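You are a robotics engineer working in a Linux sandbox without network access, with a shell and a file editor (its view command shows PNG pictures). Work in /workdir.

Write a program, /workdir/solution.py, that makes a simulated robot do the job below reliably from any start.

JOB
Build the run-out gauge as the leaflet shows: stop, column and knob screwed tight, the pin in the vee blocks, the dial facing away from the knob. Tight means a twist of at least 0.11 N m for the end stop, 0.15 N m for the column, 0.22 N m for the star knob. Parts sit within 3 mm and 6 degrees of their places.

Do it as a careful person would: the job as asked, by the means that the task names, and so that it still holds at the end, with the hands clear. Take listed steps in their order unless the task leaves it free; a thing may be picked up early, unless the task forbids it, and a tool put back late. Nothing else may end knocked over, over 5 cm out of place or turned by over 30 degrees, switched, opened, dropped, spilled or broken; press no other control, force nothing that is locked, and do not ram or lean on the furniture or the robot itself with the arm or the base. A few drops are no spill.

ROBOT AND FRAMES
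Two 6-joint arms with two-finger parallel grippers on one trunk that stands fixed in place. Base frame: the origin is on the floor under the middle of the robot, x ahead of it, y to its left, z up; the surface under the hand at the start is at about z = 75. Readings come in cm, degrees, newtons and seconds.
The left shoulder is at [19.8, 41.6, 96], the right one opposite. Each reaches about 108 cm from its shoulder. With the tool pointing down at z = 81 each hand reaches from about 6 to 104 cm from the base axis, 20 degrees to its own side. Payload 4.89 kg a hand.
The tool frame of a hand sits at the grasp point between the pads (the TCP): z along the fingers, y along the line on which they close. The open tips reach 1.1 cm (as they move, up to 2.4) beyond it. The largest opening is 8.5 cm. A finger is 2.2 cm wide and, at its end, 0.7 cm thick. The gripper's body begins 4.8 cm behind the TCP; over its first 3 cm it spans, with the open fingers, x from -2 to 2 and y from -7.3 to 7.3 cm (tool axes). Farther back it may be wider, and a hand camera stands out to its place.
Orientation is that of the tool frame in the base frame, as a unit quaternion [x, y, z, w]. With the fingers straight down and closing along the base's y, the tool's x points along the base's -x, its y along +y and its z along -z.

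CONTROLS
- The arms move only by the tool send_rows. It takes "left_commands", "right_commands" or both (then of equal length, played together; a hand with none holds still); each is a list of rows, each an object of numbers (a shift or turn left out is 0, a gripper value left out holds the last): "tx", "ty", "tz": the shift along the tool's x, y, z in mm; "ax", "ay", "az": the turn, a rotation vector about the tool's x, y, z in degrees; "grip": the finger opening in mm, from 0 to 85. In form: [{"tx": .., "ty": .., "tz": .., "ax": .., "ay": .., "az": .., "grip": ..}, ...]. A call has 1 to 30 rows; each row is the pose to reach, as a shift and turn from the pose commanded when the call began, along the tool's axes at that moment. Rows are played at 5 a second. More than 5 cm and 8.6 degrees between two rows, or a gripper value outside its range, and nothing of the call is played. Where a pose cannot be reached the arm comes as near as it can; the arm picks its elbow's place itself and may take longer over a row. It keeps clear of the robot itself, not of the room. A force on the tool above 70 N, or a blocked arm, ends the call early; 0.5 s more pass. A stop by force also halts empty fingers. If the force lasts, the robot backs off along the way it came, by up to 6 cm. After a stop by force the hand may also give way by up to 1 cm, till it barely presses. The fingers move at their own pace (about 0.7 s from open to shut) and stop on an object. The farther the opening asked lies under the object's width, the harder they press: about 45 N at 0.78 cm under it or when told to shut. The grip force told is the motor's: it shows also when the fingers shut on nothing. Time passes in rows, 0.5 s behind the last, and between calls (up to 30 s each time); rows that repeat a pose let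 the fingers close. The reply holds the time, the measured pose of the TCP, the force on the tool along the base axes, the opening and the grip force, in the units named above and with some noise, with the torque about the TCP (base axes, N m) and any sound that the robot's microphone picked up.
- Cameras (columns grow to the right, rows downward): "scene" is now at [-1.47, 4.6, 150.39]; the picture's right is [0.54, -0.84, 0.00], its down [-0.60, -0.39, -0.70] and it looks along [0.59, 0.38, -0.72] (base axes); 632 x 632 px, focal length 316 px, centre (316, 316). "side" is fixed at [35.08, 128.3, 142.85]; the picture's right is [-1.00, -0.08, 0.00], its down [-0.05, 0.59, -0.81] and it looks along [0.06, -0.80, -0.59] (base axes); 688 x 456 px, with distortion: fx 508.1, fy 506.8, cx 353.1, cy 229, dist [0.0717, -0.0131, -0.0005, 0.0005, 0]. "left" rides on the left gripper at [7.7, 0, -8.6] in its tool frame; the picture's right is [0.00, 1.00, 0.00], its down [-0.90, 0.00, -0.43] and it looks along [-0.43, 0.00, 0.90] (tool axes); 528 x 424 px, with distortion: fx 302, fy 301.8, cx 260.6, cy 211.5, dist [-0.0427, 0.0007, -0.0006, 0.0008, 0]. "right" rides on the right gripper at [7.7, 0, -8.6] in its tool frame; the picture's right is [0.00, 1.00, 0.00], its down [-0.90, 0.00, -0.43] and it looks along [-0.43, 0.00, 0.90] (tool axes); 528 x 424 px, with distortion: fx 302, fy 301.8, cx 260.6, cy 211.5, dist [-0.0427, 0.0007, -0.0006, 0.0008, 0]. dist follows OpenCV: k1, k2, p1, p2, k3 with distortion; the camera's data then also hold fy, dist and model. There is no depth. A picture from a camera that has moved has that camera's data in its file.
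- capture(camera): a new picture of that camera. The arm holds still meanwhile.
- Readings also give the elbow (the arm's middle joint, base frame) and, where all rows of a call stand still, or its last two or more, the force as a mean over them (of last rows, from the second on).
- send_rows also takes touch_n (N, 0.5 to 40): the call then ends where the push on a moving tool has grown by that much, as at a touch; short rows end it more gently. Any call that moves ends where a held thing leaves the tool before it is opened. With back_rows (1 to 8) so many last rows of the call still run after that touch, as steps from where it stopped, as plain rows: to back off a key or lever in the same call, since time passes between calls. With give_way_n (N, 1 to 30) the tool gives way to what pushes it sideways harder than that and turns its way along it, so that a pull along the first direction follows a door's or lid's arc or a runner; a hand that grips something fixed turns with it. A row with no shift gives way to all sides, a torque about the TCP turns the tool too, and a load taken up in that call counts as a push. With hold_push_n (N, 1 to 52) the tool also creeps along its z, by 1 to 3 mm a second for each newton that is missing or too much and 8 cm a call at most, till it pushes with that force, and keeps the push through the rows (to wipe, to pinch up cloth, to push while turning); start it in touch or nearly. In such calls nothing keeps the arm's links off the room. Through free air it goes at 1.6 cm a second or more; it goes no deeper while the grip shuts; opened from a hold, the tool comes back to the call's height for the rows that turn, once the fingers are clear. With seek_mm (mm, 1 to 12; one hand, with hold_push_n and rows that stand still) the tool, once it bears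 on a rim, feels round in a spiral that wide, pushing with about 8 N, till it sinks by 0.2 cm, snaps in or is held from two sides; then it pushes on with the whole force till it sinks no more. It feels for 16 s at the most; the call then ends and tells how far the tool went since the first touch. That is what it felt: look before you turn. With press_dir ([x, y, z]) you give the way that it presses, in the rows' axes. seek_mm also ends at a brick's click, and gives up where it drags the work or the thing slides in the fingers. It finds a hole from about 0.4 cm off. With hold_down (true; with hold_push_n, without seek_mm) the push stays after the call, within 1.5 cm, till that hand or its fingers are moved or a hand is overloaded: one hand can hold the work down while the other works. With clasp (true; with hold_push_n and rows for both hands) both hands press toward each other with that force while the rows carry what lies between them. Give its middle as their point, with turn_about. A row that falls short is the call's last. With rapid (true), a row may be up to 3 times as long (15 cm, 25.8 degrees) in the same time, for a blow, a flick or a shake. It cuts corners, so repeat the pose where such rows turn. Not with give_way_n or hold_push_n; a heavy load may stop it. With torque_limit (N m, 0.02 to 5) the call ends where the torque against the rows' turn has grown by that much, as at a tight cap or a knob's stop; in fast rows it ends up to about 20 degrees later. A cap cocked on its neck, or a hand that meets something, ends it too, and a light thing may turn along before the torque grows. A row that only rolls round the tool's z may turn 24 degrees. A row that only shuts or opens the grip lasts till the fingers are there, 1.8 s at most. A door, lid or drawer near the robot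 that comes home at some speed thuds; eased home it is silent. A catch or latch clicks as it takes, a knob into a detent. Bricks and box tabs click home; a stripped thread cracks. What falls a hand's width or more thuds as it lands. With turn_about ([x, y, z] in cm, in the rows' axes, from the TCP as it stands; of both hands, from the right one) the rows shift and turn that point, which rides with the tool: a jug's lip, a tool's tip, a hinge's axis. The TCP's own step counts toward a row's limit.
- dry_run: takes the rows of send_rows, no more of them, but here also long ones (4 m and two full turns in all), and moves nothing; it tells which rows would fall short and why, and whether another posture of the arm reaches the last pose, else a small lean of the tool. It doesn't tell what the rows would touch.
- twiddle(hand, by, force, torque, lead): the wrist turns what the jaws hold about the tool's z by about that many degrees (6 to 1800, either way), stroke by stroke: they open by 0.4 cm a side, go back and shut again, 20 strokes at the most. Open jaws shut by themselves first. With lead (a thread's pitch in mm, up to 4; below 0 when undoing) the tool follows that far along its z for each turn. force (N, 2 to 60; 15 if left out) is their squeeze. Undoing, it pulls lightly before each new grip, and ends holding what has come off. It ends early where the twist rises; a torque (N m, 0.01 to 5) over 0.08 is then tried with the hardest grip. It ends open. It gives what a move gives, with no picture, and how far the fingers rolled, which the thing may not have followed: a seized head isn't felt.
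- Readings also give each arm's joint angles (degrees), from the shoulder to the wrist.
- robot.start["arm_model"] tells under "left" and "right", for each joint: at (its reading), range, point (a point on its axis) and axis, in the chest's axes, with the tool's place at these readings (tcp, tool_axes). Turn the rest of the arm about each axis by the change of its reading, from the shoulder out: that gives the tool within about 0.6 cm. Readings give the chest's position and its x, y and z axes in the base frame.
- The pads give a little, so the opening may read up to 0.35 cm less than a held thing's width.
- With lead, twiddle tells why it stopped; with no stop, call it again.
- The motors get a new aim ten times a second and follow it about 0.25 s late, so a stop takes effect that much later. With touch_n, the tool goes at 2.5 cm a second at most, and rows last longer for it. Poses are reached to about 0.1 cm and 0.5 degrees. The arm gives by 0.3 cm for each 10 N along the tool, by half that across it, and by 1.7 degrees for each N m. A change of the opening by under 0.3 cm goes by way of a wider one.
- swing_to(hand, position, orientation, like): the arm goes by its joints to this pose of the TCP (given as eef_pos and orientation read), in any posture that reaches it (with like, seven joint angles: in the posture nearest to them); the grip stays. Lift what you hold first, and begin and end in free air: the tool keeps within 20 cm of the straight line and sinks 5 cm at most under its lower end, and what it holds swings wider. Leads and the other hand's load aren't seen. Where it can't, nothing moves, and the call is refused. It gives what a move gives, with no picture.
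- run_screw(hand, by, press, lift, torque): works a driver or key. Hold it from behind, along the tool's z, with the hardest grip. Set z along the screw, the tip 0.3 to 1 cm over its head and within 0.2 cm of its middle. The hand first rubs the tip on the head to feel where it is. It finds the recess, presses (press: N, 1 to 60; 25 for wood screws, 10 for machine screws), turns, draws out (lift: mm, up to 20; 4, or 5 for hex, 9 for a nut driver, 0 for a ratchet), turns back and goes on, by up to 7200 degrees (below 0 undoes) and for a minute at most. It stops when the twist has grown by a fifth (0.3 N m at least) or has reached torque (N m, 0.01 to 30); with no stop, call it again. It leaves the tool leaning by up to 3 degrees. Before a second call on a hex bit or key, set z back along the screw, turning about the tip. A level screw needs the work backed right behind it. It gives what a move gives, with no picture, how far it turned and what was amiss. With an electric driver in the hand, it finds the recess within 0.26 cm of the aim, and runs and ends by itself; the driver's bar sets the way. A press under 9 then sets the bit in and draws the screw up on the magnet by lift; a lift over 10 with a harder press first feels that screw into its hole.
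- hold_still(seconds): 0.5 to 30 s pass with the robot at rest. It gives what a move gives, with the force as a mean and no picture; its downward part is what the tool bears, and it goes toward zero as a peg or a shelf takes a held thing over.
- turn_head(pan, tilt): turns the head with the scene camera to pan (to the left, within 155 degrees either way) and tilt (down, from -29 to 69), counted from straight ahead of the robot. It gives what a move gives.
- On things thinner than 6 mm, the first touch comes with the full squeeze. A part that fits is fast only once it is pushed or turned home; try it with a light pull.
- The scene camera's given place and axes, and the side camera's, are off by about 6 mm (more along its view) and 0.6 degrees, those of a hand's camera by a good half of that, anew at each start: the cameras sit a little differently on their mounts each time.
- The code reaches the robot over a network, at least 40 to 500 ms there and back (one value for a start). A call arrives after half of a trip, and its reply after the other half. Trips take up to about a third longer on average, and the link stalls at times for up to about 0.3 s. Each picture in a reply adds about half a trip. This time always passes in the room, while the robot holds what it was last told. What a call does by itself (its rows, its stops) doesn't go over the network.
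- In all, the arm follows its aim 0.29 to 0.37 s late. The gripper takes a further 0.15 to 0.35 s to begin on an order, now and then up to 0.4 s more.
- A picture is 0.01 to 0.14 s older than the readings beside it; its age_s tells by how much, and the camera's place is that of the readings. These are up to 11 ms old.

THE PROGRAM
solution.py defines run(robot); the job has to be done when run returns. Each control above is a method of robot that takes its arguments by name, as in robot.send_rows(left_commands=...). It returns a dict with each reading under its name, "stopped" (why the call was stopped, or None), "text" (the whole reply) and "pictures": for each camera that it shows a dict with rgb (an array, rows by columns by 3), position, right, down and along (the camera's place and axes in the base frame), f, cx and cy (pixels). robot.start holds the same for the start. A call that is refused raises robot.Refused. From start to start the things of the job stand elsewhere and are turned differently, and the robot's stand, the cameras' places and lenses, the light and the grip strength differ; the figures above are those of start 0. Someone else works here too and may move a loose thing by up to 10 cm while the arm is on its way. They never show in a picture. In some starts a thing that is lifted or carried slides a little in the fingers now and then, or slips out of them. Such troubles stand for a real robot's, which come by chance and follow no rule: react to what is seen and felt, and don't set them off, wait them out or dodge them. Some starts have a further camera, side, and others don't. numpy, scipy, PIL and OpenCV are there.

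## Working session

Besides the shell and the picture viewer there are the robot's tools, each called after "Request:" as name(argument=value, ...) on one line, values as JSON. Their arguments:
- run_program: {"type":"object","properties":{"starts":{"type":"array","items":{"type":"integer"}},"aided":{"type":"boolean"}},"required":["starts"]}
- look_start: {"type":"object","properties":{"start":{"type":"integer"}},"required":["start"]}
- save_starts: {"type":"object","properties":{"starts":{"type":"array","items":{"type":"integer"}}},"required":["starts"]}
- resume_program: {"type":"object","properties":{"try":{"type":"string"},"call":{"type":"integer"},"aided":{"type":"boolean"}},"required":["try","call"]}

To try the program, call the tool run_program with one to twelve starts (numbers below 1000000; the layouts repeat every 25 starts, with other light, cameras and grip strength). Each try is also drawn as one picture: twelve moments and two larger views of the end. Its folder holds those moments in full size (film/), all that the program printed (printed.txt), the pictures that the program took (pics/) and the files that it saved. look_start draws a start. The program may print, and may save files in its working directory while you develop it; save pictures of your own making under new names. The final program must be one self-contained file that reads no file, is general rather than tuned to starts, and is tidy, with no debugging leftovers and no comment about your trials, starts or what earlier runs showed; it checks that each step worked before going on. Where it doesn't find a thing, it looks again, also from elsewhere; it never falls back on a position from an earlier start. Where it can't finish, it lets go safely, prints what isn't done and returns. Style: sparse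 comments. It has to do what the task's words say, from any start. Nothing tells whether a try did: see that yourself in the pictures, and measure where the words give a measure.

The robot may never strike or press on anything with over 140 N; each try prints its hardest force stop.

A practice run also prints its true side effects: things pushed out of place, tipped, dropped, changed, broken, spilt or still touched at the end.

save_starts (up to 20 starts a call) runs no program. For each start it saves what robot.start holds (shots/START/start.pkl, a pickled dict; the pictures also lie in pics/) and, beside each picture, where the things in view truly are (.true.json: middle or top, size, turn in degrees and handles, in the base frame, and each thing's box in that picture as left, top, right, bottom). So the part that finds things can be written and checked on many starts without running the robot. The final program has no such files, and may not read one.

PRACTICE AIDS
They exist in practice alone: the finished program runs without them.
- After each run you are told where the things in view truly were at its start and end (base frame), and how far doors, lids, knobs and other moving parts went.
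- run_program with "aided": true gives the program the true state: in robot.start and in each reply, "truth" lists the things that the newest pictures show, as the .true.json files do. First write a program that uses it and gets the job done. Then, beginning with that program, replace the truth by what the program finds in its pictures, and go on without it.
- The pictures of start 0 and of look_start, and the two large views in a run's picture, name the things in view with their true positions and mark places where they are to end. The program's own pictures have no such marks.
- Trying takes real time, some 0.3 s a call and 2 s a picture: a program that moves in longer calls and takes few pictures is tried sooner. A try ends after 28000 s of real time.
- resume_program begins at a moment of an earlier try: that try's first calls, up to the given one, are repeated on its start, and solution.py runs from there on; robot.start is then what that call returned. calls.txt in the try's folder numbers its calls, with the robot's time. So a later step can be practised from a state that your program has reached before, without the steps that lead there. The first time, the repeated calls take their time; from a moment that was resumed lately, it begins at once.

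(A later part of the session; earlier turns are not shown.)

Request:
run_program(starts=[0,1,2,4,5,7], aided=true)

```text
start 0: the program ran to its end; ended at 220 s after 88 calls; force stops 0; side effects: none; picture: runs/012_start0/film.png
truly, at the start (base frame, cm): gauge base middle [46.0, 48.6, 76.8], turned 65.0 degrees; vee block middle [35.5, 67.7, 77.1], turned 8.0 degrees; vee block middle [25.9, 65.8, 77.1], turned 16.0 degrees; setting pin middle [40.2, 76.3, 75.6], turned 8.0 degrees; guide rod middle [51.8, 28.9, 79.6], turned -79.0 degrees; thick spacer middle [29.5, 52.4, 75.7], turned 40.0 degrees; thin spacer middle [61.1, 11.8, 75.5], turned -73.0 degrees; gauge arm middle [53.5, 76.4, 75.6], turned 150.0 degrees; washer middle [52.7, 24.2, 80.4], turned -79.0 degrees; stem bush middle [68.5, 9.0, 76.0], turned 22.0 degrees; dial indicator middle [47.9, 8.0, 75.8], turned -77.0 degrees; end stop middle [31.0, 68.9, 77.1], turned 72.0 degrees; column middle [30.8, 31.6, 79.1], turned 16.0 degrees; star knob middle [42.8, 30.2, 76.3], turned -166.0 degrees; parts holder middle [52.8, 23.5, 77.6], turned -79.0 degrees
truly, at the end (base frame, cm): gauge base middle [46.0, 48.6, 76.8], turned 65.0 degrees; vee block middle [35.5, 67.7, 77.1], turned 8.0 degrees; vee block middle [25.9, 65.8, 77.1], turned 16.0 degrees; setting pin middle [40.2, 76.3, 75.6], turned 8.0 degrees; guide rod middle [51.8, 28.9, 79.6], turned -79.0 degrees; thick spacer middle [29.5, 52.4, 75.7], turned 40.0 degrees; thin spacer middle [61.1, 11.8, 75.5], turned -73.0 degrees; gauge arm middle [53.5, 76.4, 75.6], turned 150.0 degrees; washer middle [52.7, 24.2, 80.4], turned -79.0 degrees; stem bush middle [68.5, 9.0, 76.0], turned 22.0 degrees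; dial indicator middle [47.9, 8.0, 75.8], turned -77.0 degrees; end stop middle [48.8, 43.4, 80.0], turned 49.0 degrees; column middle [30.8, 31.6, 79.1], turned 16.0 degrees; star knob middle [42.8, 30.2, 76.3], turned -166.0 degrees; parts holder middle [52.8, 23.5, 77.6], turned -79.0 degrees; leaflet middle [70.6, 42.2, 88.3], turned -92.0 degrees
With the end stop: it is no longer where it was.
Setting down the end stop: it is no longer held right.
With the end stop: the end stop cannot be reached.
With the end stop: the end stop cannot be reached.
With the end stop: the end stop cannot be reached.
With the end stop: the end stop cannot be reached.
With the end stop: the end stop cannot be reached.
With the end stop: the end stop cannot be reached.
With the end stop: the end stop cannot be reached.
With the end stop: the end stop cannot be reached.
Stopped: the end stop could not be fitted.
Not done: end stop, column, guide rod, vee block, vee block, setting pin, thick spacer, thin spacer, gauge arm, washer, star knob, stem bush, dial indicator

start 1: the program ran to its end; ended at 960 s after 361 calls; force stops 0; side effects: none; picture: runs/012_start1/film.png
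truly, at the start (base frame, cm): gauge base middle [39.7, 34.5, 76.8], turned -115.0 degrees; vee block middle [48.6, 68.1, 77.1], turned 31.0 degrees; vee block middle [36.8, 66.7, 77.1], turned 24.0 degrees; setting pin middle [43.6, 71.6, 75.6], turned -34.0 degrees; guide rod middle [54.6, 15.3, 79.6], turned -93.0 degrees; thick spacer middle [31.9, 18.6, 75.7], turned -5.0 degrees; thin spacer middle [61.1, -0.2, 75.5], turned 11.0 degrees; gauge arm middle [62.9, 55.8, 75.6], turned 56.0 degrees; washer middle [54.4, 10.5, 80.4], turned -93.0 degrees; stem bush middle [57.4, 22.2, 76.0], turned 36.0 degrees; dial indicator middle [42.2, 9.7, 75.8], turned 81.0 degrees; end stop middle [33.6, 51.3, 77.1], turned 111.0 degrees; column middle [55.4, 34.0, 79.1], turned -35.0 degrees; star knob middle [30.3, 12.9, 76.3], turned -134.0 degrees; parts holder middle [54.4, 9.8, 77.6], turned -93.0 degrees; leaflet middle [72.1, 27.7, 88.3], turned -91.0 degrees
truly, at the end (base frame, cm): gauge base middle [39.7, 34.5, 76.8], turned -115.0 degrees; vee block middle [48.6, 68.1, 77.1], turned 31.0 degrees; vee block middle [36.8, 66.7, 77.1], turned 24.0 degrees; setting pin middle [43.6, 71.6, 75.6], turned -34.0 degrees; guide rod middle [54.6, 15.3, 79.6], turned -93.0 degrees; thick spacer middle [31.9, 18.6, 75.7], turned -5.0 degrees; thin spacer middle [61.1, -0.2, 75.5], turned 11.0 degrees; gauge arm middle [62.9, 55.8, 75.6], turned 56.0 degrees; washer middle [54.4, 10.5, 80.4], turned -93.0 degrees; stem bush middle [57.4, 22.2, 76.0], turned 36.0 degrees; dial indicator middle [42.2, 9.7, 75.8], turned 81.0 degrees; end stop middle [36.8, 39.7, 79.6], turned 85.0 degrees; column middle [41.2, 33.8, 81.7], turned -25.0 degrees; star knob middle [30.3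, 12.9, 76.3], turned -134.0 degrees; parts holder middle [54.4, 9.8, 77.6], turned -93.0 degrees; leaflet middle [72.1, 27.7, 88.3], turned -91.0 degrees
The end stop is in place.
With the column: it is no longer where it was.
Setting down the column: it is no longer held right.
With the column: it took a twist of only 0.01 N m.
With the column: it took a twist of only 0.01 N m.
With the column: it took a twist of only 0.04 N m.
With the column: it took a twist of only 0.03 N m.
With the column: it took a twist of only 0.06 N m.
With the column: it took a twist of only 0.09 N m.
With the column: it took a twist of only 0.01 N m.
With the column: it took a twist of only 0.04 N m.
Stopped: the column could not be fitted.
Not done: column, guide rod, vee block, vee block, setting pin, thick spacer, thin spacer, gauge arm, washer, star knob, stem bush, dial indicator

start 2: the program ran to its end; ended at 1170 s after 439 calls; force stops 0; side effects: none; picture: runs/012_start2/film.png
truly, at the start (base frame, cm): gauge base middle [75.0, 9.2, 76.8], turned 65.0 degrees; vee block middle [68.7, 25.3, 77.1], turned -64.0 degrees; vee block middle [78.3, 38.1, 77.1], turned -20.0 degrees; setting pin middle [82.8, 29.9, 75.6], turned -63.0 degrees; guide rod middle [55.8, -15.0, 79.6], turned -124.0 degrees; thick spacer middle [49.3, 3.3, 75.7], turned 60.0 degrees; thin spacer middle [39.7, 7.1, 75.5], turned -100.0 degrees; gauge arm middle [91.6, 21.2, 75.6], turned 92.0 degrees; washer middle [53.1, -19.0, 80.4], turned -124.0 degrees; stem bush middle [59.0, 6.2, 76.0], turned 32.0 degrees; dial indicator middle [61.4, -2.2, 75.8], turned -90.0 degrees; end stop middle [61.1, 30.1, 77.1], turned -58.0 degrees; column middle [60.4, 22.2, 79.1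], turned -31.0 degrees; star knob middle [64.8, -11.3, 76.3], turned -59.0 degrees; parts holder middle [52.7, -19.6, 77.6], turned -124.0 degrees; leaflet middle [92.8, -10.8, 88.3], turned -122.0 degrees
truly, at the end (base frame, cm): gauge base middle [75.0, 9.2, 76.8], turned 65.0 degrees; vee block middle [68.7, 25.3, 77.1], turned -64.0 degrees; vee block middle [78.3, 38.1, 77.1], turned -20.0 degrees; setting pin middle [82.8, 29.9, 75.6], turned -63.0 degrees; guide rod middle [55.8, -15.0, 79.6], turned -124.0 degrees; thick spacer middle [49.3, 3.3, 75.7], turned 60.0 degrees; thin spacer middle [39.7, 7.1, 75.5], turned -100.0 degrees; gauge arm middle [91.6, 21.2, 75.6], turned 92.0 degrees; washer middle [53.1, -19.0, 80.4], turned -124.0 degrees; stem bush middle [59.0, 6.2, 76.0], turned 32.0 degrees; dial indicator middle [61.4, -2.2, 75.8], turned -90.0 degrees; end stop middle [52.9, 15.1, 77.1], turned 122.0 degrees; column middle [60.4, 22.2, 79.1], turned -31.0 degrees; star knob middle [64.8, -11.3, 76.3], turned -59.0 degrees; parts holder middle [52.7, -19.6, 77.6], turned -124.0 degrees
With the end stop: it is no longer where it was.
Setting down the end stop: it is no longer held right.
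With the end stop: it did not stay where it was put.
With the end stop: it would not go in.
With the end stop: it did not stay where it was put.
With the end stop: it would not go in.
With the end stop: it would not go in.
With the end stop: it would not go in.
With the end stop: it would not go in.
With the end stop: it would not go in.
Stopped: the end stop could not be fitted.
Not done: end stop, column, guide rod, vee block, vee block, setting pin, thick spacer, thin spacer, gauge arm, washer, star knob, stem bush, dial indicator

start 4: the program ran to its end; ended at 939 s after 363 calls; force stops 0; side effects: none; picture: runs/012_start4/film.png
truly, at the start (base frame, cm): gauge base middle [39.7, 46.4, 76.8], turned -95.0 degrees; vee block middle [35.7, 78.7, 77.1], turned 9.0 degrees; vee block middle [23.5, 75.8, 77.1], turned 0.0 degrees; setting pin middle [45.3, 75.2, 75.6], turned -16.0 degrees; guide rod middle [45.2, 25.5, 79.6], turned -85.0 degrees; thick spacer middle [28.6, 26.5, 75.7], turned 72.0 degrees; thin spacer middle [60.9, 24.8, 75.5], turned -33.0 degrees; gauge arm middle [59.3, 75.8, 75.6], turned -119.0 degrees; washer middle [45.6, 20.7, 80.4], turned -85.0 degrees; stem bush middle [55.5, 27.9, 76.0], turned -77.0 degrees; dial indicator middle [29.7, 18.5, 75.8], turned 118.0 degrees; end stop middle [26.3, 57.1, 77.1], turned 155.0 degrees; column middle [47.8, 64.1, 79.1], turned 12.0 degrees; star knob middle [26.0, 47.4, 76.3], turned 17.0 degrees; parts holder middle [45.6, 20.1, 77.6], turned -85.0 degrees; outer plate middle [51.0, 107.4, 77.0], turned 0.0 degrees
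truly, at the end (base frame, cm): gauge base middle [39.7, 46.4, 76.8], turned -95.0 degrees; vee block middle [35.7, 78.7, 77.1], turned 9.0 degrees; vee block middle [23.5, 75.8, 77.1], turned 0.0 degrees; setting pin middle [45.3, 75.2, 75.6], turned -16.0 degrees; guide rod middle [45.2, 25.5, 79.6], turned -85.0 degrees; thick spacer middle [28.6, 26.5, 75.7], turned 72.0 degrees; thin spacer middle [60.9, 24.8, 75.5], turned -33.0 degrees; gauge arm middle [59.3, 75.8, 75.6], turned -119.0 degrees; washer middle [45.6, 20.7, 80.4], turned -85.0 degrees; stem bush middle [55.5, 27.9, 76.0], turned -77.0 degrees; dial indicator middle [29.7, 18.5, 75.8], turned 118.0 degrees; end stop middle [35.3, 50.3, 79.6], turned 131.0 degrees; column middle [41.4, 46.3, 81.7], turned -5.0 degrees; star knob middle [26.0, 47.4, 76.3], turned 17.0 degrees; parts holder middle [45.6, 20.1, 77.6], turned -85.0 degrees; leaflet middle [74.3, 45.0, 88.3], turned -88.0 degrees
The end stop is in place.
With the column: it is no longer where it was.
Setting down the column: it is no longer held right.
With the column: it took a twist of only 0.07 N m.
With the column: it took a twist of only -0.01 N m.
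With the column: it took a twist of only 0.01 N m.
With the column: it took a twist of only 0.00 N m.
With the column: it took a twist of only -0.05 N m.
With the column: it took a twist of only 0.02 N m.
With the column: it took a twist of only 0.06 N m.
With the column: it took a twist of only 0.04 N m.
Stopped: the column could not be fitted.
Not done: column, guide rod, vee block, vee block, setting pin, thick spacer, thin spacer, gauge arm, washer, star knob, stem bush, dial indicator

start 5: the program ran to its end; ended at 1184 s after 494 calls; force stops 0; side effects: none; picture: runs/012_start5/film.png
truly, at the start (base frame, cm): gauge base middle [58.6, 8.3, 76.8], turned -51.0 degrees; vee block middle [47.8, 24.5, 77.1], turned 2.0 degrees; vee block middle [42.2, 17.4, 77.1], turned -21.0 degrees; setting pin middle [52.4, 27.9, 75.6], turned 22.0 degrees; guide rod middle [58.7, -19.8, 79.6], turned -59.0 degrees; thick spacer middle [55.1, -6.9, 75.7], turned -60.0 degrees; thin spacer middle [36.9, -23.5, 75.5], turned 10.0 degrees; gauge arm middle [64.1, 36.7, 75.6], turned 165.0 degrees; washer middle [61.1, -24.0, 80.4], turned -59.0 degrees; stem bush middle [41.8, 2.7, 76.0], turned 128.0 degrees; dial indicator middle [45.9, -18.7, 75.8], turned -8.0 degrees; end stop middle [36.4, 6.2, 77.1], turned 112.0 degrees; column middle [36.7, 19.8, 79.1], turned 88.0 degrees; star knob middle [45.4, -30.1, 76.3], turned 129.0 degrees; outer plate middle [66.0, 57.4, 77.0], turned 0.0 degrees; parts holder middle [61.5, -24.6, 77.6], turned -59.0 degrees
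truly, at the end (base frame, cm): gauge base middle [58.6, 8.3, 76.8], turned -51.0 degrees; vee block middle [47.8, 24.5, 77.1], turned 2.0 degrees; vee block middle [42.2, 17.4, 77.1], turned -21.0 degrees; setting pin middle [52.4, 27.9, 75.6], turned 22.0 degrees; guide rod middle [58.7, -19.8, 79.6], turned -59.0 degrees; thick spacer middle [55.1, -6.9, 75.7], turned -60.0 degrees; thin spacer middle [36.9, -23.5, 75.5], turned 10.0 degrees; gauge arm middle [64.1, 36.7, 75.6], turned 165.0 degrees; washer middle [61.1, -24.0, 80.4], turned -59.0 degrees; stem bush middle [41.8, 2.7, 76.0], turned 128.0 degrees; dial indicator middle [45.9, -18.7, 75.8], turned -8.0 degrees; end stop middle [37.0, -7.7, 77.1], turned -51.0 degrees; column middle [36.7, 19.8, 79.1], turned 88.0 degrees; star knob middle [45.4, -30.1, 76.3], turned 129.0 degrees; parts holder middle [61.5, -24.6, 77.6], turned -59.0 degrees
With the end stop: it is no longer where it was.
Setting down the end stop: it is no longer held right.
With the end stop: it did not stay where it was put.
With the end stop: it would not go in.
With the end stop: it would not go in.
With the end stop: it would not go in.
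With the end stop: it would not go in.
With the end stop: it would not go in.
With the end stop: it would not go in.
With the end stop: it would not go in.
Stopped: the end stop could not be fitted.
Not done: end stop, column, guide rod, vee block, vee block, setting pin, thick spacer, thin spacer, gauge arm, washer, star knob, stem bush, dial indicator

start 7: the program ran to its end; ended at 296 s after 105 calls; force stops 0; side effects: none; picture: runs/012_start7/film.png
truly, at the start (base frame, cm): gauge base middle [42.8, 44.7, 76.8], turned -155.0 degrees; vee block middle [29.8, 66.9, 77.1], turned -4.0 degrees; vee block middle [35.1, 79.2, 77.1], turned -25.0 degrees; setting pin middle [37.9, 70.8, 75.6], turned 21.0 degrees; guide rod middle [47.8, 27.5, 79.6], turned -84.0 degrees; thick spacer middle [33.7, 27.3, 75.7], turned -63.0 degrees; thin spacer middle [23.3, 15.4, 75.5], turned -92.0 degrees; gauge arm middle [53.4, 66.7, 75.6], turned 145.0 degrees; washer middle [48.3, 22.7, 80.4], turned -84.0 degrees; stem bush middle [69.1, 30.5, 76.0], turned 100.0 degrees; dial indicator middle [37.0, 16.5, 75.8], turned 42.0 degrees; end stop middle [43.3, 63.3, 77.1], turned -11.0 degrees; column middle [49.8, 79.5, 79.1], turned 119.0 degrees; star knob middle [25.7, 59.6, 76.3], turned 30.0 degrees; parts holder middle [48.4, 22.0, 77.6], turned -84.0 degrees; leaflet middle [73.0, 55.3, 88.3], turned -86.0 degrees
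truly, at the end (base frame, cm): gauge base middle [42.8, 44.7, 76.8], turned -155.0 degrees; vee block middle [29.8, 66.9, 77.1], turned -4.0 degrees; vee block middle [35.1, 79.2, 77.1], turned -25.0 degrees; setting pin middle [37.9, 70.8, 75.6], turned 21.0 degrees; guide rod middle [47.8, 27.5, 79.6], turned -84.0 degrees; thick spacer middle [33.7, 27.3, 75.7], turned -63.0 degrees; thin spacer middle [23.3, 15.4, 75.5], turned -92.0 degrees; gauge arm middle [53.4, 66.7, 75.6], turned 145.0 degrees; washer middle [48.3, 22.7, 80.4], turned -84.0 degrees; stem bush middle [69.1, 30.5, 76.0], turned 100.0 degrees; dial indicator middle [37.0, 16.5, 75.8], turned 42.0 degrees; end stop middle [43.9, 50.6, 80.0], turned -19.0 degrees; column middle [49.8, 79.5, 79.1], turned 119.0 degrees; star knob middle [25.7, 59.6, 76.3], turned 30.0 degrees; parts holder middle [48.4, 22.0, 77.6], turned -84.0 degrees; leaflet middle [73.0, 55.3, 88.3], turned -86.0 degrees
With the end stop: it is no longer where it was.
Setting down the end stop: it is no longer held right.
With the end stop: it is no longer where it was.
With the end stop: the end stop cannot be reached.
With the end stop: the end stop cannot be reached.
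With the end stop: the end stop cannot be reached.
With the end stop: the end stop cannot be reached.
With the end stop: the end stop cannot be reached.
With the end stop: the end stop cannot be reached.
With the end stop: the end stop cannot be reached.
Stopped: the end stop could not be fitted.
Not done: end stop, column, guide rod, vee block, vee block, setting pin, thick spacer, thin spacer, gauge arm, washer, star knob, stem bush, dial indicator
```

```bash
cd /workdir; cut -c1-260 runs/012_start0/log.txt | sed -n '14,200p'
```

```text
  37     98   view 10 left (49.72 47.28 86.97 y39.2 t179.4)
  40    103   view 11 left (43.61 50.00 86.58 y139.1 t170.1)
  43    107   view 12 left (48.03 47.84 87.02 y-170.6 t169.6)
  46    111   view 13 left (44.12 46.37 86.63 y-120.9 t170.4)
  49    115   view 14 left (42.87 48.81 86.98 y-80.6 t179.6)
  52    119   view 15 left (49.84 46.41 86.85 y-30.7 t179.7)
  52    119   base (45.42 48.45 75.00 y65.2 t0.0) -> (45.98 48.55 75.03 y64.9 t0.0)
  52    119 CAL left 8 [-0.15  0.29 -0.4 ] [-0.17 -0.08  0.06] (45.98 48.55 75.03 y64.9 t0.0)
  52    119   nearby leaflet r 2 score 0.29 (70.48 42.38 75.00 y-91.8 t0.0) -> (70.52 42.16 75.00 y-91.8 t0.0) TRUE c[70.6, 42.2, 88.3] z[75.0, 101.5] y-92 t0 d[-0.08 -0.04 -0.05]
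  52    119   sweep parts holder 1 0.07 (52.24 100.44 75.00 y101.5 t0.0)
  52    119   sweep parts holder 2 0.10 (47.55 29.29 75.00 y-3.9 t0.0)
  52    119   sweep parts holder 3 0.36 (52.50 23.46 75.00 y-79.4 t0.0)
  55    130   view 16 left (48.05 22.77 96.75 y-171.3 t177.7)
  55    130   nearby parts holder r 11 score 0.40 (52.50 23.46 75.00 y-79.4 t0.0) -> (52.73 23.45 75.00 y-79.1 t0.0) TRUE c[52.8, 23.5, 77.6] z[75.0, 80.2] y-79 t0 d[-0.07 -0.05  0.  ]
  55    130   nearby guide rod r 0.4 score 0.05 (51.69 28.85 75.40 y-79.1 t0.0) -> (51.75 28.84 75.40 y-79.0 t0.0) TRUE c[51.8, 28.9, 79.6] z[75.4, 83.9] y-79 t0 d[-0.05 -0.06  0.05]
  55    130   nearby washer r 0.4 score 0.68 (52.60 24.13 80.20 y-79.1 t0.0) -> (52.68 24.13 80.20 y-79.1 t0.0) TRUE c[52.7, 24.2, 80.4] z[80.2, 80.6] y-79 t0 d[-0.02 -0.07  0.  ]
  55    130   nearby guide rod r 0.4 score 0.00 (53.75 18.13 75.40 y100.9 t0.0) -> None 
  55    130   nearby washer r 0.4 score 0.15 (52.84 22.84 80.20 y100.9 t0.0) -> (52.62 23.30 80.20 y99.4 t0.0) TRUE c[52.7, 24.2, 80.4] z[80.2, 80.6] y-79 t0 d[-0.08 -0.9   0.  ]
  55    130   nearby guide rod r 0.4 score 0.05 (51.69 28.85 75.40 y-79.1 t0.0) -> (51.75 28.84 75.40 y-79.0 t0.0) TRUE c[51.8, 28.9, 79.6] z[75.4, 83.9] y-79 t0 d[-0.05 -0.06  0.05]
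  55    130   nearby washer r 0.4 score 0.68 (52.60 24.13 80.20 y-79.1 t0.0) -> (52.68 24.13 80.20 y-79.1 t0.0) TRUE c[52.7, 24.2, 80.4] z[80.2, 80.6] y-79 t0 d[-0.02 -0.07  0.  ]
  55    130 FOUND base (45.98 48.55 75.03 y64.9 t0.0)
  55    130 FOUND parts holder (52.73 23.45 75.00 y-79.1 t0.0)
  55    130 FOUND leaflet (70.52 42.16 75.00 y-91.8 t0.0)
  55    130 FOUND end stop (30.96 68.83 75.00 y-3.4 t0.0)
  55    130 FOUND column (30.80 31.57 75.00 y15.7 t0.0)
  55    130 FOUND guide rod (51.69 28.85 75.40 y-79.1 t0.0)
  55    130 FOUND vee block (35.54 67.67 75.00 y-172.3 t0.0)
  55    130 FOUND vee block (25.88 65.71 75.00 y15.5 t0.0)
  55    130 FOUND setting pin (40.23 76.15 75.60 y-81.8 t90.0)
  55    130 FOUND thick spacer (29.51 52.36 75.00 y3.5 t0.0)
  55    130 FOUND thin spacer (61.06 11.79 75.00 y0.3 t0.0)
  55    130 FOUND gauge arm (53.49 76.26 75.00 y150.0 t0.0)
  55    130 FOUND washer (52.60 24.13 80.20 y-79.1 t0.0)
  55    130 FOUND star knob (42.81 30.17 75.00 y13.9 t0.0)
  55    130 FOUND stem bush (68.44 8.98 75.00 y0.2 t0.0)
  55    130 FOUND dial indicator (49.55 8.34 75.00 y-85.0 t0.0)
  55    130 ==== PART end stop (30.96 68.83 75.00 y-3.4 t0.0) seat (48.87 43.39 77.53 y64.9 t0.0) cpu 124
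  55    130   plan left grip 0 tilt 0 (30.96 68.83 79.60 y-138.4 t180.0) seat (48.87 43.39 77.53 y-25.1 t0.0)
  58    165   view 17 left (31.23 68.95 86.70 y-138.8 t179.7)
  58    165   nearby end stop r 1.2 score 0.78 (30.96 68.83 75.00 y-3.4 t0.0) -> (30.99 68.89 75.00 y-0.6 t0.0) TRUE c[31.0, 68.9, 77.1] z[75.0, 79.2] y72 t0 d[-0.01 -0.01  0.  ]
  58    165   plan left grip 0 tilt 0 (30.99 68.89 79.60 y-135.6 t180.0) seat (48.87 43.39 77.53 y-25.1 t0.0)
  60    170     send_rows {'touch_n': 8} | None | pos [30.9, 68.85, 80.13] F [-0.2, -0.1, -0.3] M [-0.01, 0.01, 0.02] gap 3.45
  63    174   took end stop gap 2.02 F [-0.6  1.1  0.2] grip 44.4
  67    182   view 18 left (48.90 43.48 85.58 y-160.0 t179.5)
  67    182   load [0. 0. 0.] turn 0.0 gap 2.02 score 0.37 TRUE c[48.9, 43.5, 83.1] z[81.0, 85.2] y48 t0 d[ 0.03 -0.02 -0.04]
  73    192     send_rows {'touch_n': 3.5} | stopped in row 11 (left hand): the force on the tool changed by as much as was asked; the commanded pose now lies on the row's line, as far along as the tool got | pos [48.82, 43.41, 82.56] F [0.6, 0.2, 0.6] M [0.05
  73    192   lowered (48.84 43.40 77.94 y-24.9 t0.2) over goal 0.36
  73    192   inserted (48.84 43.40 77.94 y-24.9 t0.2) seat (48.87 43.39 77.53 y64.9 t0.0)
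  73    192   plan left grip 0 tilt 0 (48.92 43.49 85.56 y-160.0 t179.8) seat (48.87 43.39 77.53 y-25.1 t0.0)
  76    196   view 19 left (49.00 43.45 92.54 y-159.9 t179.7)
  76    196   nearby end stop r 1.2 score 0.00 (49.01 43.43 87.92 y-24.9 t0.4) -> None 
  76    196 >>> With the end stop: it is no longer where it was.
  79    202   view 20 left (42.00 16.12 81.67 y164.9 t180.0)
  79    202 >>> Setting down the end stop: it is no longer held right.
  80    208     send_rows {'touch_n': 4} | stopped in row 24 (left hand): the force on the tool changed by as much as was asked; the commanded pose now lies on the row's line, as far along as the tool got | pos [42.02, 16.1, 77.32] F [-0.8, 0.4, 0.7] M [0.01, 
  85    214   view 21 left (38.32 19.53 94.29 y144.9 t174.6)
  85    214   sweep end stop 21 0.33 (52.40 30.77 80.60 y10.6 t90.0)
  88    220   view 22 left (49.63 30.04 91.38 y-164.8 t177.5)
  88    220   nearby end stop r 1.5 score 0.44 (52.40 30.77 80.60 y10.6 t90.0) -> (49.92 27.08 80.60 y-79.4 t90.0) TRUE c[48.8, 43.4, 80.0] z[77.9, 82.1] y49 t0 d[  0.74 -14.26   0.6 ]
  88    220 >>> With the end stop: the end stop cannot be reached.
  88    220 >>> With the end stop: the end stop cannot be reached.
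  88    220 >>> With the end stop: the end stop cannot be reached.
  88    220 >>> With the end stop: the end stop cannot be reached.
  88    220 >>> With the end stop: the end stop cannot be reached.
  88    220 >>> With the end stop: the end stop cannot be reached.
  88    220 >>> With the end stop: the end stop cannot be reached.
  88    220 >>> With the end stop: the end stop cannot be reached.
  88    220 >>> Stopped: the end stop could not be fitted.
  88    220 >>> Not done: end stop, column, guide rod, vee block, vee block, setting pin, thick spacer, thin spacer, gauge arm, washer, star knob, stem bush, dial indicator
  88    220 END cpu 149
```

```bash
cd /workdir && cut -c1-330 runs/012_start1/log.txt | sed -n '/==== PART/,$p' | head -80
```

```text
  57    146 ==== PART end stop (33.65 51.17 75.00 y-1.4 t0.0) seat (36.83 39.62 77.50 y-114.9 t0.0) cpu 128
  57    146   plan left grip 0 tilt 15 (33.72 51.21 79.81 y-151.4 t165.0) seat (36.83 39.62 77.50 y-24.9 t0.0)
  60    181   view 17 left (35.44 52.19 86.50 y-151.6 t165.0)
  60    181   nearby end stop r 1.2 score 0.75 (33.65 51.17 75.00 y-1.4 t0.0) -> (33.66 51.19 75.00 y-0.1 t0.0) TRUE c[33.6, 51.3, 77.1] z[75.0, 79.2] y111 t0 d[ 0.06 -0.11  0.  ]
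  60    181   plan left grip 0 tilt 15 (33.73 51.23 79.81 y-150.1 t165.0) seat (36.83 39.62 77.50 y-24.9 t0.0)
  62    187     send_rows {'touch_n': 8} | None | pos [33.94, 51.2, 80.23] F [-0.2, -0.2, 0.2] M [0.0, 0.03, 0.03] gap 3.44
  65    191   took end stop gap 1.96 F [-1.   0.5 -1.2] grip 38.6
  69    196   view 18 left (36.86 39.58 85.58 y-174.9 t164.9)
  69    196   load [0. 0. 0.] turn 0.0 gap 1.96 score 0.19 TRUE c[36.8, 39.6, 82.9] z[80.8, 85.1] y86 t1 d[-0.01 -0.01  0.01]
  73    204     send_rows {'touch_n': 3.5} | stopped in row 11 (left hand): the force on the tool changed by as much as was asked; the commanded pose now lies on the row's line, as far along as the tool got | pos [36.88, 39.72, 82.66] F [1.1, -1.3, -2.3] M [-0.05, 0.01, 0.03] gap 1.96
  73    204   lowered (36.80 39.72 77.89 y-25.0 t0.2) over goal 0.34
  73    204   inserted (36.80 39.72 77.89 y-25.0 t0.2) seat (36.83 39.62 77.50 y-114.9 t0.0)
  77    210   view 19 left (38.83 39.77 89.42 y-174.9 t165.2)
  77    210   nearby end stop r 0.5 score 0.60 (36.80 39.72 77.90 y-24.9 t0.0) -> (36.87 39.63 77.90 y-24.4 t0.0) TRUE c[36.8, 39.7, 80.0] z[77.9, 82.1] y85 t0 d[ 0.07 -0.07  0.  ]
  80    214   view 20 left (36.71 39.63 89.58 y-159.6 t179.9)
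  80    214   nearby end stop r 1.2 score 0.71 (36.83 39.62 77.90 y-24.4 t0.0) -> (36.84 39.64 77.90 y-25.7 t0.0) TRUE c[36.8, 39.7, 80.0] z[77.9, 82.1] y85 t0 d[ 0.04 -0.06  0.  ]
  82    219     send_rows {'touch_n': 8} | None | pos [36.72, 39.68, 83.01] F [0.2, 0.4, 0.5] M [0.01, 0.0, 0.01] gap 3.38
  88    227   took end stop gap 2.00 F [-2.8  6.3  0.4] grip 38.7
  89    291     twiddle {'hand': 'left', 'by': 1800, 'lead': 1.0, 'torque': 0.18} | None | pos [36.83, 39.67, 82.42] F [0.2, -0.4, -0.1] M [0.0, -0.04, 0.0] gap 3.08
  89    291       TEXT fingers rolled: 1050.0 strokes: 7
  90    337     twiddle {'hand': 'left', 'by': 1800, 'lead': 1.0, 'torque': 0.18} | the twist at the wrist rose to the torque asked for | pos [36.83, 39.7, 82.35] F [-0.7, 0.5, 0.0] M [-0.02, 0.03, 0.0] gap 3.08
  90    337       TEXT fingers rolled: 381.0 strokes: 5 stopped: the twist at the wrist rose to the torque asked for
  93    341     send_rows {'torque_limit': 0.153} | stopped in row 3 (left hand): the torque grew by the amount asked; the commanded pose is now the measured one | pos [36.82, 39.7, 82.36] F [0.0, -0.4, -1.0] M [0.0, -0.03, -0.1] gap 1.96
  95    348     send_rows {'torque_limit': np.float64(0.32299999999999995)} | None | pos [36.81, 39.71, 82.36] F [0.2, -0.5, 0.4] M [-0.04, -0.04, 0.26] gap 1.96
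  96    349   proved 0.21000000000000002 (36.81 39.71 82.36 y-172.5 t179.6)
 100    355   view 21 left (36.81 39.61 89.38 y-172.5 t179.2)
 100    355   nearby end stop r 0.5 score 0.72 (36.83 39.62 77.50 y-114.9 t0.0) -> (36.85 39.63 77.50 y-111.2 t0.0) TRUE c[36.8, 39.7, 79.6] z[77.5, 81.7] y86 t0 d[ 0.05 -0.07  0.  ]
 100    355 >>> The end stop is in place.
 100    355 ==== PART column (55.37 33.94 75.00 y24.4 t0.0) seat (41.28 33.75 77.50 y-114.9 t0.0) cpu 135
 100    355   plan left grip 0 tilt 0 (55.37 33.94 78.99 y174.4 t180.0) seat (41.28 33.75 77.50 y35.1 t0.0)
 103    360   view 22 left (55.46 33.86 87.92 y174.3 t179.6)
 103    360   nearby column r 1.2 score 0.47 (55.37 33.94 75.00 y24.4 t0.0) -> (55.37 33.91 75.00 y24.0 t0.0) TRUE c[55.4, 34.0, 79.1] z[75.0, 83.3] y-35 t0 d[-0.03 -0.09  0.05]
 103    360   plan left grip 0 tilt 0 (55.37 33.91 78.99 y174.0 t180.0) seat (41.28 33.75 77.50 y35.1 t0.0)
 105    366     send_rows {'touch_n': 8} | None | pos [55.18, 33.95, 79.35] F [-0.2, -0.2, 0.1] M [0.05, 0.01, 0.01] gap 3.8
 109    371   took column gap 2.40 F [-0.5  0.1  0.2] grip 38.9
 113    377   view 23 left (41.22 33.71 84.95 y-174.4 t179.6)
 113    377   load [0. 0. 0.] turn 0.0 gap 2.40 score 0.09 TRUE c[41.2, 33.7, 85.1] z[81.0, 89.2] y-24 t0 d[0.03 0.   0.02]
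 119    386     send_rows {'touch_n': 3.5} | stopped in row 7 (left hand): the force on the tool changed by as much as was asked; the commanded pose now lies on the row's line, as far along as the tool got | pos [41.19, 33.76, 82.64] F [0.2, 0.7, -1.0] M [0.02, 0.02, -0.01] gap 2.4
 119    386   lowered (41.19 33.75 78.66 y34.9 t0.0) over goal 1.01
 120    390     send_rows {'hold_push_n': 8, 'seek_mm': 4, 'press_dir': [-0.0, 0.01, 1.0]} | stopped in row 3 (left hand): it sank and bears again, or is held from two sides; the commanded pose is now the measured one | pos [41.23, 33.83, 82.01] F [-0.4, 0.2, -0.1] M [0.04, -0.04, 0.02] gap 2.4
 120    390       TEXT left joints allow a turn about the tool's z of: [170.0, -170.0] the left tool went since the first touch: [0.04, 0.11, -0.62] stopped in row 3 (left hand): it sank and bears again, or is held from two sides; the commanded pose is now the measured one
 120    390   inserted (41.24 33.82 78.03 y34.9 t0.1) seat (41.28 33.75 77.50 y-114.9 t0.0)
 120    390   plan left grip 0 tilt 0 (41.22 33.70 84.96 y-174.5 t180.0) seat (41.28 33.75 77.50 y35.1 t0.0)
 123    394   view 24 left (41.07 33.73 93.86 y-174.4 t179.8)
 123    394   nearby column r 1.2 score 0.06 (41.08 33.76 89.88 y35.5 t0.6) -> (40.65 33.11 89.88 y91.8 t0.6) TRUE c[41.2, 33.8, 82.2] z[78.0, 86.3] y-25 t0 d[-0.52 -0.71 11.83]
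 123    394 >>> With the column: it is no longer where it was.
 126    400   view 25 left (53.04 48.50 80.78 y-150.1 t179.5)
 126    400 >>> Setting down the column: it is no longer held right.
 127    405     send_rows {'touch_n': 4} | stopped in row 20 (left hand): the force on the tool changed by as much as was asked; the commanded pose now lies on the row's line, as far along as the tool got | pos [53.2, 48.44, 77.27] F [0.2, 0.3, -0.3] M [0.05, 0.03, 0.0] gap 3.85
 132    412   view 26 left (48.89 47.44 94.47 y-172.4 t174.7)
 132    412   sweep column 26 0.24 (41.28 33.54 77.50 y34.1 t0.0)
 135    422   view 27 left (40.44 33.28 92.45 y-163.6 t177.2)
 135    422   nearby column r 1.5 score 0.57 (41.28 33.54 77.50 y34.1 t0.0) -> (41.38 33.75 77.50 y94.2 t0.0) TRUE c[41.2, 33.8, 82.2] z[78.0, 86.3] y-25 t0 d[ 0.18 -0.05 -0.55]
 138    426   view 28 left (41.28 33.83 90.16 y-175.8 t179.7)
 138    426   nearby column r 1.2 score 0.56 (41.28 33.75 77.50 y94.2 t0.0) -> (41.38 33.72 77.50 y96.6 t0.0) TRUE c[41.2, 33.8, 82.2] z[78.0, 86.3] y-25 t0 d[ 0.18 -0.08 -0.55]
 140    433     send_rows {'touch_n': 8} | None | pos [41.24, 33.71, 81.95] F [-0.8, 0.0, -0.4] M [0.0, 0.0, 0.02] gap 3.84
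 146    441   took column gap 2.43 F [-0.6  2.4  0.8] grip 39.3
 147    508     twiddle {'hand': 'left', 'by': 1800, 'lead': 1.25, 'torque': 0.24} | None | pos [41.21, 33.79, 81.16] F [-0.3, 0.1, 0.2] M [0.0, -0.02, -0.01] gap 3.76
 147    508       TEXT fingers rolled: 1050.0 strokes: 7
 148    554     twiddle {'hand': 'left', 'by': 1800, 'lead': 1.25, 'torque': 0.24} | the twist at the wrist rose to the torque asked for | pos [41.27, 33.8, 81.03] F [0.1, 0.5, 0.5] M [0.03, 0.01, -0.01] gap 3.76
 148    554       TEXT fingers rolled: 381.0 strokes: 5 stopped: the twist at the wrist rose to the torque asked for
 151    559     send_rows {'torque_limit': 0.204} | stopped in row 4 (left hand): the torque grew by the amount asked; the commanded pose is now the measured one | pos [41.28, 33.8, 81.03] F [0.5, 0.4, 0.0] M [-0.01, 0.03, 0.02] gap 2.4
 153    562     send_rows {'torque_limit': np.float64(0.22399999999999998)} | stopped in row 4 (left hand): the torque grew by the amount asked; the commanded pose is now the measured one | pos [41.29, 33.8, 81.03] F [-0.1, -0.5, 0.3] M [0.04, 0.0, -0.02] gap 2.4
 155    565     send_rows {'torque_limit': np.float64(0.244)} | stopped in row 4 (left hand): the torque grew by the amount asked; the commanded pose is now the measured one | pos [41.29, 33.8, 81.03] F [0.0, -1.2, -0.6] M [0.01, -0.03, 0.02] gap 2.4
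 157    568     send_rows {'torque_limit': np.float64(0.134)} | stopped in row 3 (left hand): the torque grew by the amount asked; the commanded pose is now the measured one | pos [41.29, 33.8, 81.03] F [-1.2, 0.2, 0.8] M [0.01, 0.0, -0.01] gap 2.4
 159    571     send_rows {'torque_limit': np.float64(0.184)} | stopped in row 3 (left hand): the torque grew by the amount asked; the commanded pose is now the measured one | pos [41.29, 33.8, 81.03] F [1.0, -0.5, 0.5] M [-0.01, 0.0, -0.01] gap 2.4
 161    574     send_rows {'torque_limit': np.float64(0.16399999999999998)} | stopped in row 3 (left hand): the torque grew by the amount asked; the commanded pose is now the measured one | pos [41.29, 33.8, 81.03] F [0.3, -0.4, 0.6] M [-0.04, -0.02, 0.04] gap 2.4
 162    576   proved 0.01 (41.29 33.80 81.03 y-175.0 t179.3)
 166    581   view 29 left (41.39 33.78 90.19 y-175.0 t179.3)
 166    581   nearby column r 0.5 score 0.52 (41.28 33.75 77.50 y-114.9 t0.0) -> (41.24 33.69 77.50 y-85.5 t0.0) TRUE c[41.2, 33.8, 81.7] z[77.5, 85.8] y-25 t0 d[ 0.04 -0.11 -0.05]
 166    581 >>> With the column: it took a twist of only 0.01 N m.
 169    585   view 30 left (41.25 33.80 90.29 y-175.5 t179.7)
 169    585   nearby column r 1.2 score 0.52 (41.28 33.75 77.50 y-85.5 t0.0) -> (41.23 33.70 77.50 y-84.3 t0.0) TRUE c[41.2, 33.8, 81.7] z[77.5, 85.8] y-25 t0 d[ 0.03 -0.1  -0.05]
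 171    591     send_rows {'touch_n': 8} | None | pos [41.18, 33.78, 82.08] F [0.2, -0.5, 0.4] M [-0.02, 0.01, -0.01] gap 3.89
 177    599   took column gap 2.41 F [-0.2  1.   0.9] grip 38.7
 178    611     twiddle {'hand': 'left', 'by': 1800, 'lead': 1.25, 'torque': 0.24} | the twist at the wrist rose to the torque asked for | pos [41.18, 33.79, 81.49] F [-0.4, 0.1, -0.2] M [0.0, 0.02, -0.03] gap 3.72
 178    611       TEXT fingers rolled: 0.0 strokes: 2 stopped: the twist at the wrist rose to the torque asked for
 181    616     send_rows {'torque_limit': 0.204} | stopped in row 3 (left hand): the torque grew by the amount asked; the commanded pose is now the measured one | pos [41.18, 33.79, 81.49] F [0.2, 1.8, 0.8] M [-0.03, 0.01, -0.09] gap 2.39
 183    619     send_rows {'torque_limit': np.float64(0.22399999999999998)} | stopped in row 4 (left hand): the torque grew by the amount asked; the commanded pose is now the measured one | pos [41.18, 33.79, 81.49] F [0.1, -0.3, -0.1] M [0.01, -0.02, 0.02] gap 2.39
 185    622     send_rows {'torque_limit': np.float64(0.184)} | stopped in row 3 (left hand): the torque grew by the amount asked; the commanded pose is now the measured one | pos [41.18, 33.79, 81.49] F [0.1, 0.3, 0.2] M [0.0, 0.05, 0.04] gap 2.39
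```

```bash
cd /workdir && sed -i 's/; the commanded pose[^|]*|/ |/' runs/012_start*/log.txt; cut -c1-230 runs/012_start2/log.txt | sed -n '/FOUND base/,$p' | head -75; grep -h -i -c "crack" runs/012_start*/calls.txt; sed -n 88,93p runs/012_start1/calls.txt | cut -c1-400
```

```text
  56    147 FOUND base (75.08 9.31 74.98 y64.7 t0.0)
  56    147 FOUND parts holder (52.74 -19.62 75.00 y-123.7 t0.0)
  56    147 FOUND leaflet (92.85 -10.74 75.00 y-122.2 t0.0)
  56    147 FOUND end stop (60.87 30.27 75.00 y-0.1 t0.0)
  56    147 FOUND column (60.18 22.43 75.00 y29.7 t0.0)
  56    147 FOUND guide rod (55.80 -15.04 75.40 y-123.7 t0.0)
  56    147 FOUND vee block (78.11 38.26 75.00 y158.1 t0.0)
  56    147 FOUND vee block (68.70 25.57 75.00 y115.4 t0.0)
  56    147 FOUND setting pin (82.41 30.11 75.60 y-153.3 t90.0)
  56    147 FOUND thick spacer (49.03 3.45 75.00 y-2.9 t0.0)
  56    147 FOUND thin spacer (39.30 7.21 75.00 y-0.0 t0.0)
  56    147 FOUND gauge arm (91.27 21.26 75.00 y91.4 t0.0)
  56    147 FOUND washer (53.13 -19.04 80.20 y-123.7 t0.0)
  56    147 FOUND star knob (64.52 -11.06 75.00 y1.2 t0.0)
  56    147 FOUND stem bush (58.90 6.23 75.00 y2.1 t0.0)
  56    147 FOUND dial indicator (62.82 -2.06 75.00 y-93.7 t0.0)
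  56    147 ==== PART end stop (60.87 30.27 75.00 y-0.1 t0.0) seat (77.94 4.14 77.48 y64.7 t0.0) cpu 127
  56    147   plan left grip 0 tilt 0 (60.87 30.27 79.60 y-165.1 t180.0) seat (77.94 4.14 77.48 y-25.3 t0.0)
  60    191   view 17 left (60.99 30.17 86.40 y-165.4 t179.8)
  60    191   nearby end stop r 1.2 score 0.84 (60.87 30.27 75.00 y-0.1 t0.0) -> (61.09 30.12 75.00 y-2.8 t0.0) TRUE c[61.1, 30.1, 77.1] z[75.0, 79.2] y-58 t0 d[-0.01  0.02  0.  ]
  60    191   plan left grip 0 tilt 0 (61.09 30.12 79.60 y-167.8 t180.0) seat (77.94 4.14 77.48 y-25.3 t0.0)
  62    196     send_rows {'touch_n': 8} | None | pos [60.86, 30.15, 80.16] F [1.0, -0.1, 0.4] M [0.0, 0.01, 0.0] gap 3.39
  68    204   took end stop gap 2.01 F [-0.6 -0.6  0.6] grip 25.0
  72    212   view 18 left (77.92 4.13 85.52 y169.6 t179.7)
  72    212   load [-0.04  0.   -0.22] turn 0.0 gap 2.01 score 0.28 TRUE c[77.9, 4.1, 83.0] z[80.9, 85.1] y-81 t1 d[0.03 0.03 0.2 ]
  77    220     send_rows {'touch_n': 3.5} | stopped in row 9 (left hand): the force on the tool changed by as much as was asked | pos [77.91, 4.03, 82.59] F [0.1, -0.3, 0.4] M [0.04, 0.0, -0.04] gap 2.01
  77    220   lowered (77.89 4.02 78.17 y-24.9 t0.4) over goal 0.63
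  78    227     send_rows {'hold_push_n': 8, 'seek_mm': 4, 'press_dir': [-0.01, 0.0, 1.0]} | stopped in row 3 (left hand): it sank and bears again, or is held from two sides | pos [77.88, 4.03, 82.58] F [0.2, -0.6, 0.0] M [-0.04, 
  78    227       TEXT left joints allow a turn about the tool's z of: [180.0, -160.0] the left tool went since the first touch: [-0.03, 0.0, -0.01] stopped in row 3 (left hand): it sank and bears again, or is held from two sides;
  78    227   inserted (77.93 4.02 78.16 y-24.3 t0.6) seat (77.94 4.14 77.48 y64.7 t0.0)
  78    227   plan left grip 0 tilt 0 (77.89 4.14 85.48 y169.6 t179.9) seat (77.94 4.14 77.48 y-25.3 t0.0)
  81    230   view 19 left (77.86 4.15 92.52 y169.7 t179.7)
  81    230   nearby end stop r 1.2 score 0.00 (77.87 4.12 88.10 y-25.3 t0.4) -> None 
  81    230 >>> With the end stop: it is no longer where it was.
  84    236   view 20 left (53.01 15.06 81.48 y164.8 t179.5)
  84    236 >>> Setting down the end stop: it is no longer held right.
  85    242     send_rows {'touch_n': 4} | stopped in row 23 (left hand): the force on the tool changed by as much as was asked | pos [52.93, 15.08, 77.35] F [1.5, -0.1, 0.3] M [0.03, 0.01, 0.01] gap 3.4
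  90    248   view 21 left (48.59 16.97 94.43 y149.9 t174.7)
  90    248   sweep end stop 21 0.64 (80.07 3.04 78.50 y-25.3 t90.0)
  93    254   view 22 left (77.33 3.65 89.28 y-178.0 t177.6)
  93    254   nearby end stop r 1.5 score 0.40 (80.07 3.04 78.50 y-25.3 t90.0) -> (80.45 4.27 78.50 y4.4 t90.0) TRUE c[77.9, 4.0, 80.0] z[77.9, 82.1] y-82 t0 d[ 0.45  0.1  -1.5 ]
  93    254   plan left grip 0 tilt 45 (76.44 3.96 80.10 y-175.6 t135.0) seat (77.94 4.14 77.48 y49.7 t0.0)
  96    260   view 23 left (71.57 3.68 85.10 y-175.9 t134.9)
  96    260   nearby end stop r 1.2 score 0.47 (80.45 4.27 78.50 y4.4 t90.0) -> (81.00 4.41 78.50 y5.8 t90.0) TRUE c[77.9, 4.0, 80.0] z[77.9, 82.1] y-82 t0 d[ 1.02  0.2  -1.5 ]
  96    260   plan left grip 0 tilt 45 (77.00 4.00 80.10 y-174.2 t135.0) seat (77.94 4.14 77.48 y49.7 t0.0)
  98    267     send_rows {'touch_n': 8} | None | pos [76.65, 4.05, 80.39] F [-0.4, -0.7, -0.4] M [0.0, -0.03, -0.03] gap 3.42
 100    270   took end stop gap 2.00 F [ 0.6 -1.4 -0.6] grip 24.2
 104    278   view 24 left (79.00 5.36 84.94 y-130.4 t134.7)
 104    278   load [0. 0. 0.] turn 0.0 gap 2.00 score 0.00 TRUE c[78.9, 5.3, 84.0] z[83.0, 85.1] y-40 t89 d[-0.94 -1.18 -0.99]
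 110    289     send_rows {'touch_n': 3.5} | None | pos [79.01, 5.34, 81.56] F [0.1, 0.4, -0.5] M [0.02, 0.0, 0.04] gap 2.0
 110    289   lowered (77.93 4.10 77.54 y49.4 t0.3) over goal -0.01
 110    289   inserted (77.93 4.10 77.54 y49.4 t0.3) seat (77.94 4.14 77.48 y64.7 t0.0)
 114    294   view 25 left (82.21 9.12 86.61 y-130.6 t134.3)
 114    294   nearby end stop r 0.5 score 0.13 (77.93 4.10 77.88 y49.7 t0.0) -> (77.73 3.70 77.88 y44.7 t0.0) TRUE c[79.0, 5.2, 79.1] z[77.3, 80.9] y-43 t110 d[-1.27 -1.5   0.88]
 114    294 >>> With the end stop: it did not stay where it was put.
 117    300   view 26 left (74.37 5.31 96.82 y151.8 t174.5)
 117    300   sweep end stop 26 0.52 (80.10 7.05 78.50 y60.8 t90.0)
 120    304   view 27 left (78.24 5.18 89.26 y-176.7 t177.4)
 120    304   nearby end stop r 1.5 score 0.60 (80.10 7.05 78.50 y60.8 t90.0) -> (80.27 6.99 78.50 y58.9 t90.0) TRUE c[79.0, 5.2, 79.1] z[77.3, 80.9] y-43 t110 d[ 0.19 -0.01 -0.6 ]
 120    304   plan left grip 0 tilt 45 (78.20 3.55 80.10 y58.9 t135.0) seat (77.94 4.14 77.48 y154.7 t0.0)
 123    313   view 28 left (75.62 -0.68 85.09 y58.9 t135.1)
 123    313   nearby end stop r 1.2 score 0.58 (80.27 6.99 78.50 y58.9 t90.0) -> (80.49 7.02 78.50 y47.9 t90.0) TRUE c[79.0, 5.2, 79.1] z[77.3, 80.9] y-43 t110 d[ 0.08  0.26 -0.6 ]
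 123    313   plan left grip 0 tilt 45 (77.79 4.03 80.10 y47.9 t135.0) seat (77.94 4.14 77.48 y154.7 t0.0)
 126    317   view 29 left (74.54 0.34 85.01 y47.9 t134.9)
 126    317   nearby end stop r 1.2 score 0.54 (80.49 7.02 78.50 y47.9 t90.0) -> (80.46 7.06 78.50 y51.0 t90.0) TRUE c[79.0, 5.2, 79.1] z[77.3, 80.9] y-43 t110 d[ 0.14  0.22 -0.6 ]
 126    317   plan left grip 0 tilt 45 (77.93 3.93 80.10 y51.0 t135.0) seat (77.94 4.14 77.48 y154.7 t0.0)
 128    323     send_rows {'touch_n': 8} | None | pos [77.72, 3.64, 80.54] F [0.4, -0.2, 0.4] M [-0.01, 0.0, -0.01] gap 3.4
 132    329   took end stop gap 2.00 F [-0.2 -0.4  0.2] grip 24.7
 136    337   view 30 left (76.53 4.70 84.90 y154.5 t135.2)
 136    337   load [0. 0. 0.] turn 0.0 gap 2.00 score 0.12 TRUE c[77.4, 4.3, 83.3] z[80.9, 85.7] y54 t160 d[ 0.57 -0.26 -0.29]
 136    337   base (75.08 9.31 74.98 y64.7 t0.0) -> (75.13 9.40 74.98 y64.6 t0.0)
 142    348     send_rows {'touch_n': 3.5} | stopped in row 8 (left hand): the force on the tool changed by as much as was asked | pos [76.61, 4.86, 82.33] F [-1.9, 0.1, -1.0] M [-0.01, 0.0, -0.01] gap 2.0
 142    348   lowered (78.06 4.18 78.34 y154.7 t0.1) over goal 0.80
 143    365     send_rows {'hold_push_n': 8, 'seek_mm': 4, 'press_dir': [0.71, -0.0, 0.71]} | None | pos [76.32, 4.52, 82.19] F [-2.0, 1.3, 7.1] M [0.03, -0.02, 0.02] gap 2.0
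 143    365       TEXT left joints allow a turn about the tool's z of: [160.0, -180.0] the left tool went since the first touch: [-0.26, -0.35, -0.13]
0
0
0
0
0
0
88 227.4 s send_rows
89 291.3 s twiddle
90 336.9 s twiddle
91 338.6 s hold_still
92 340.2 s send_rows
93 341.4 s send_rows
```

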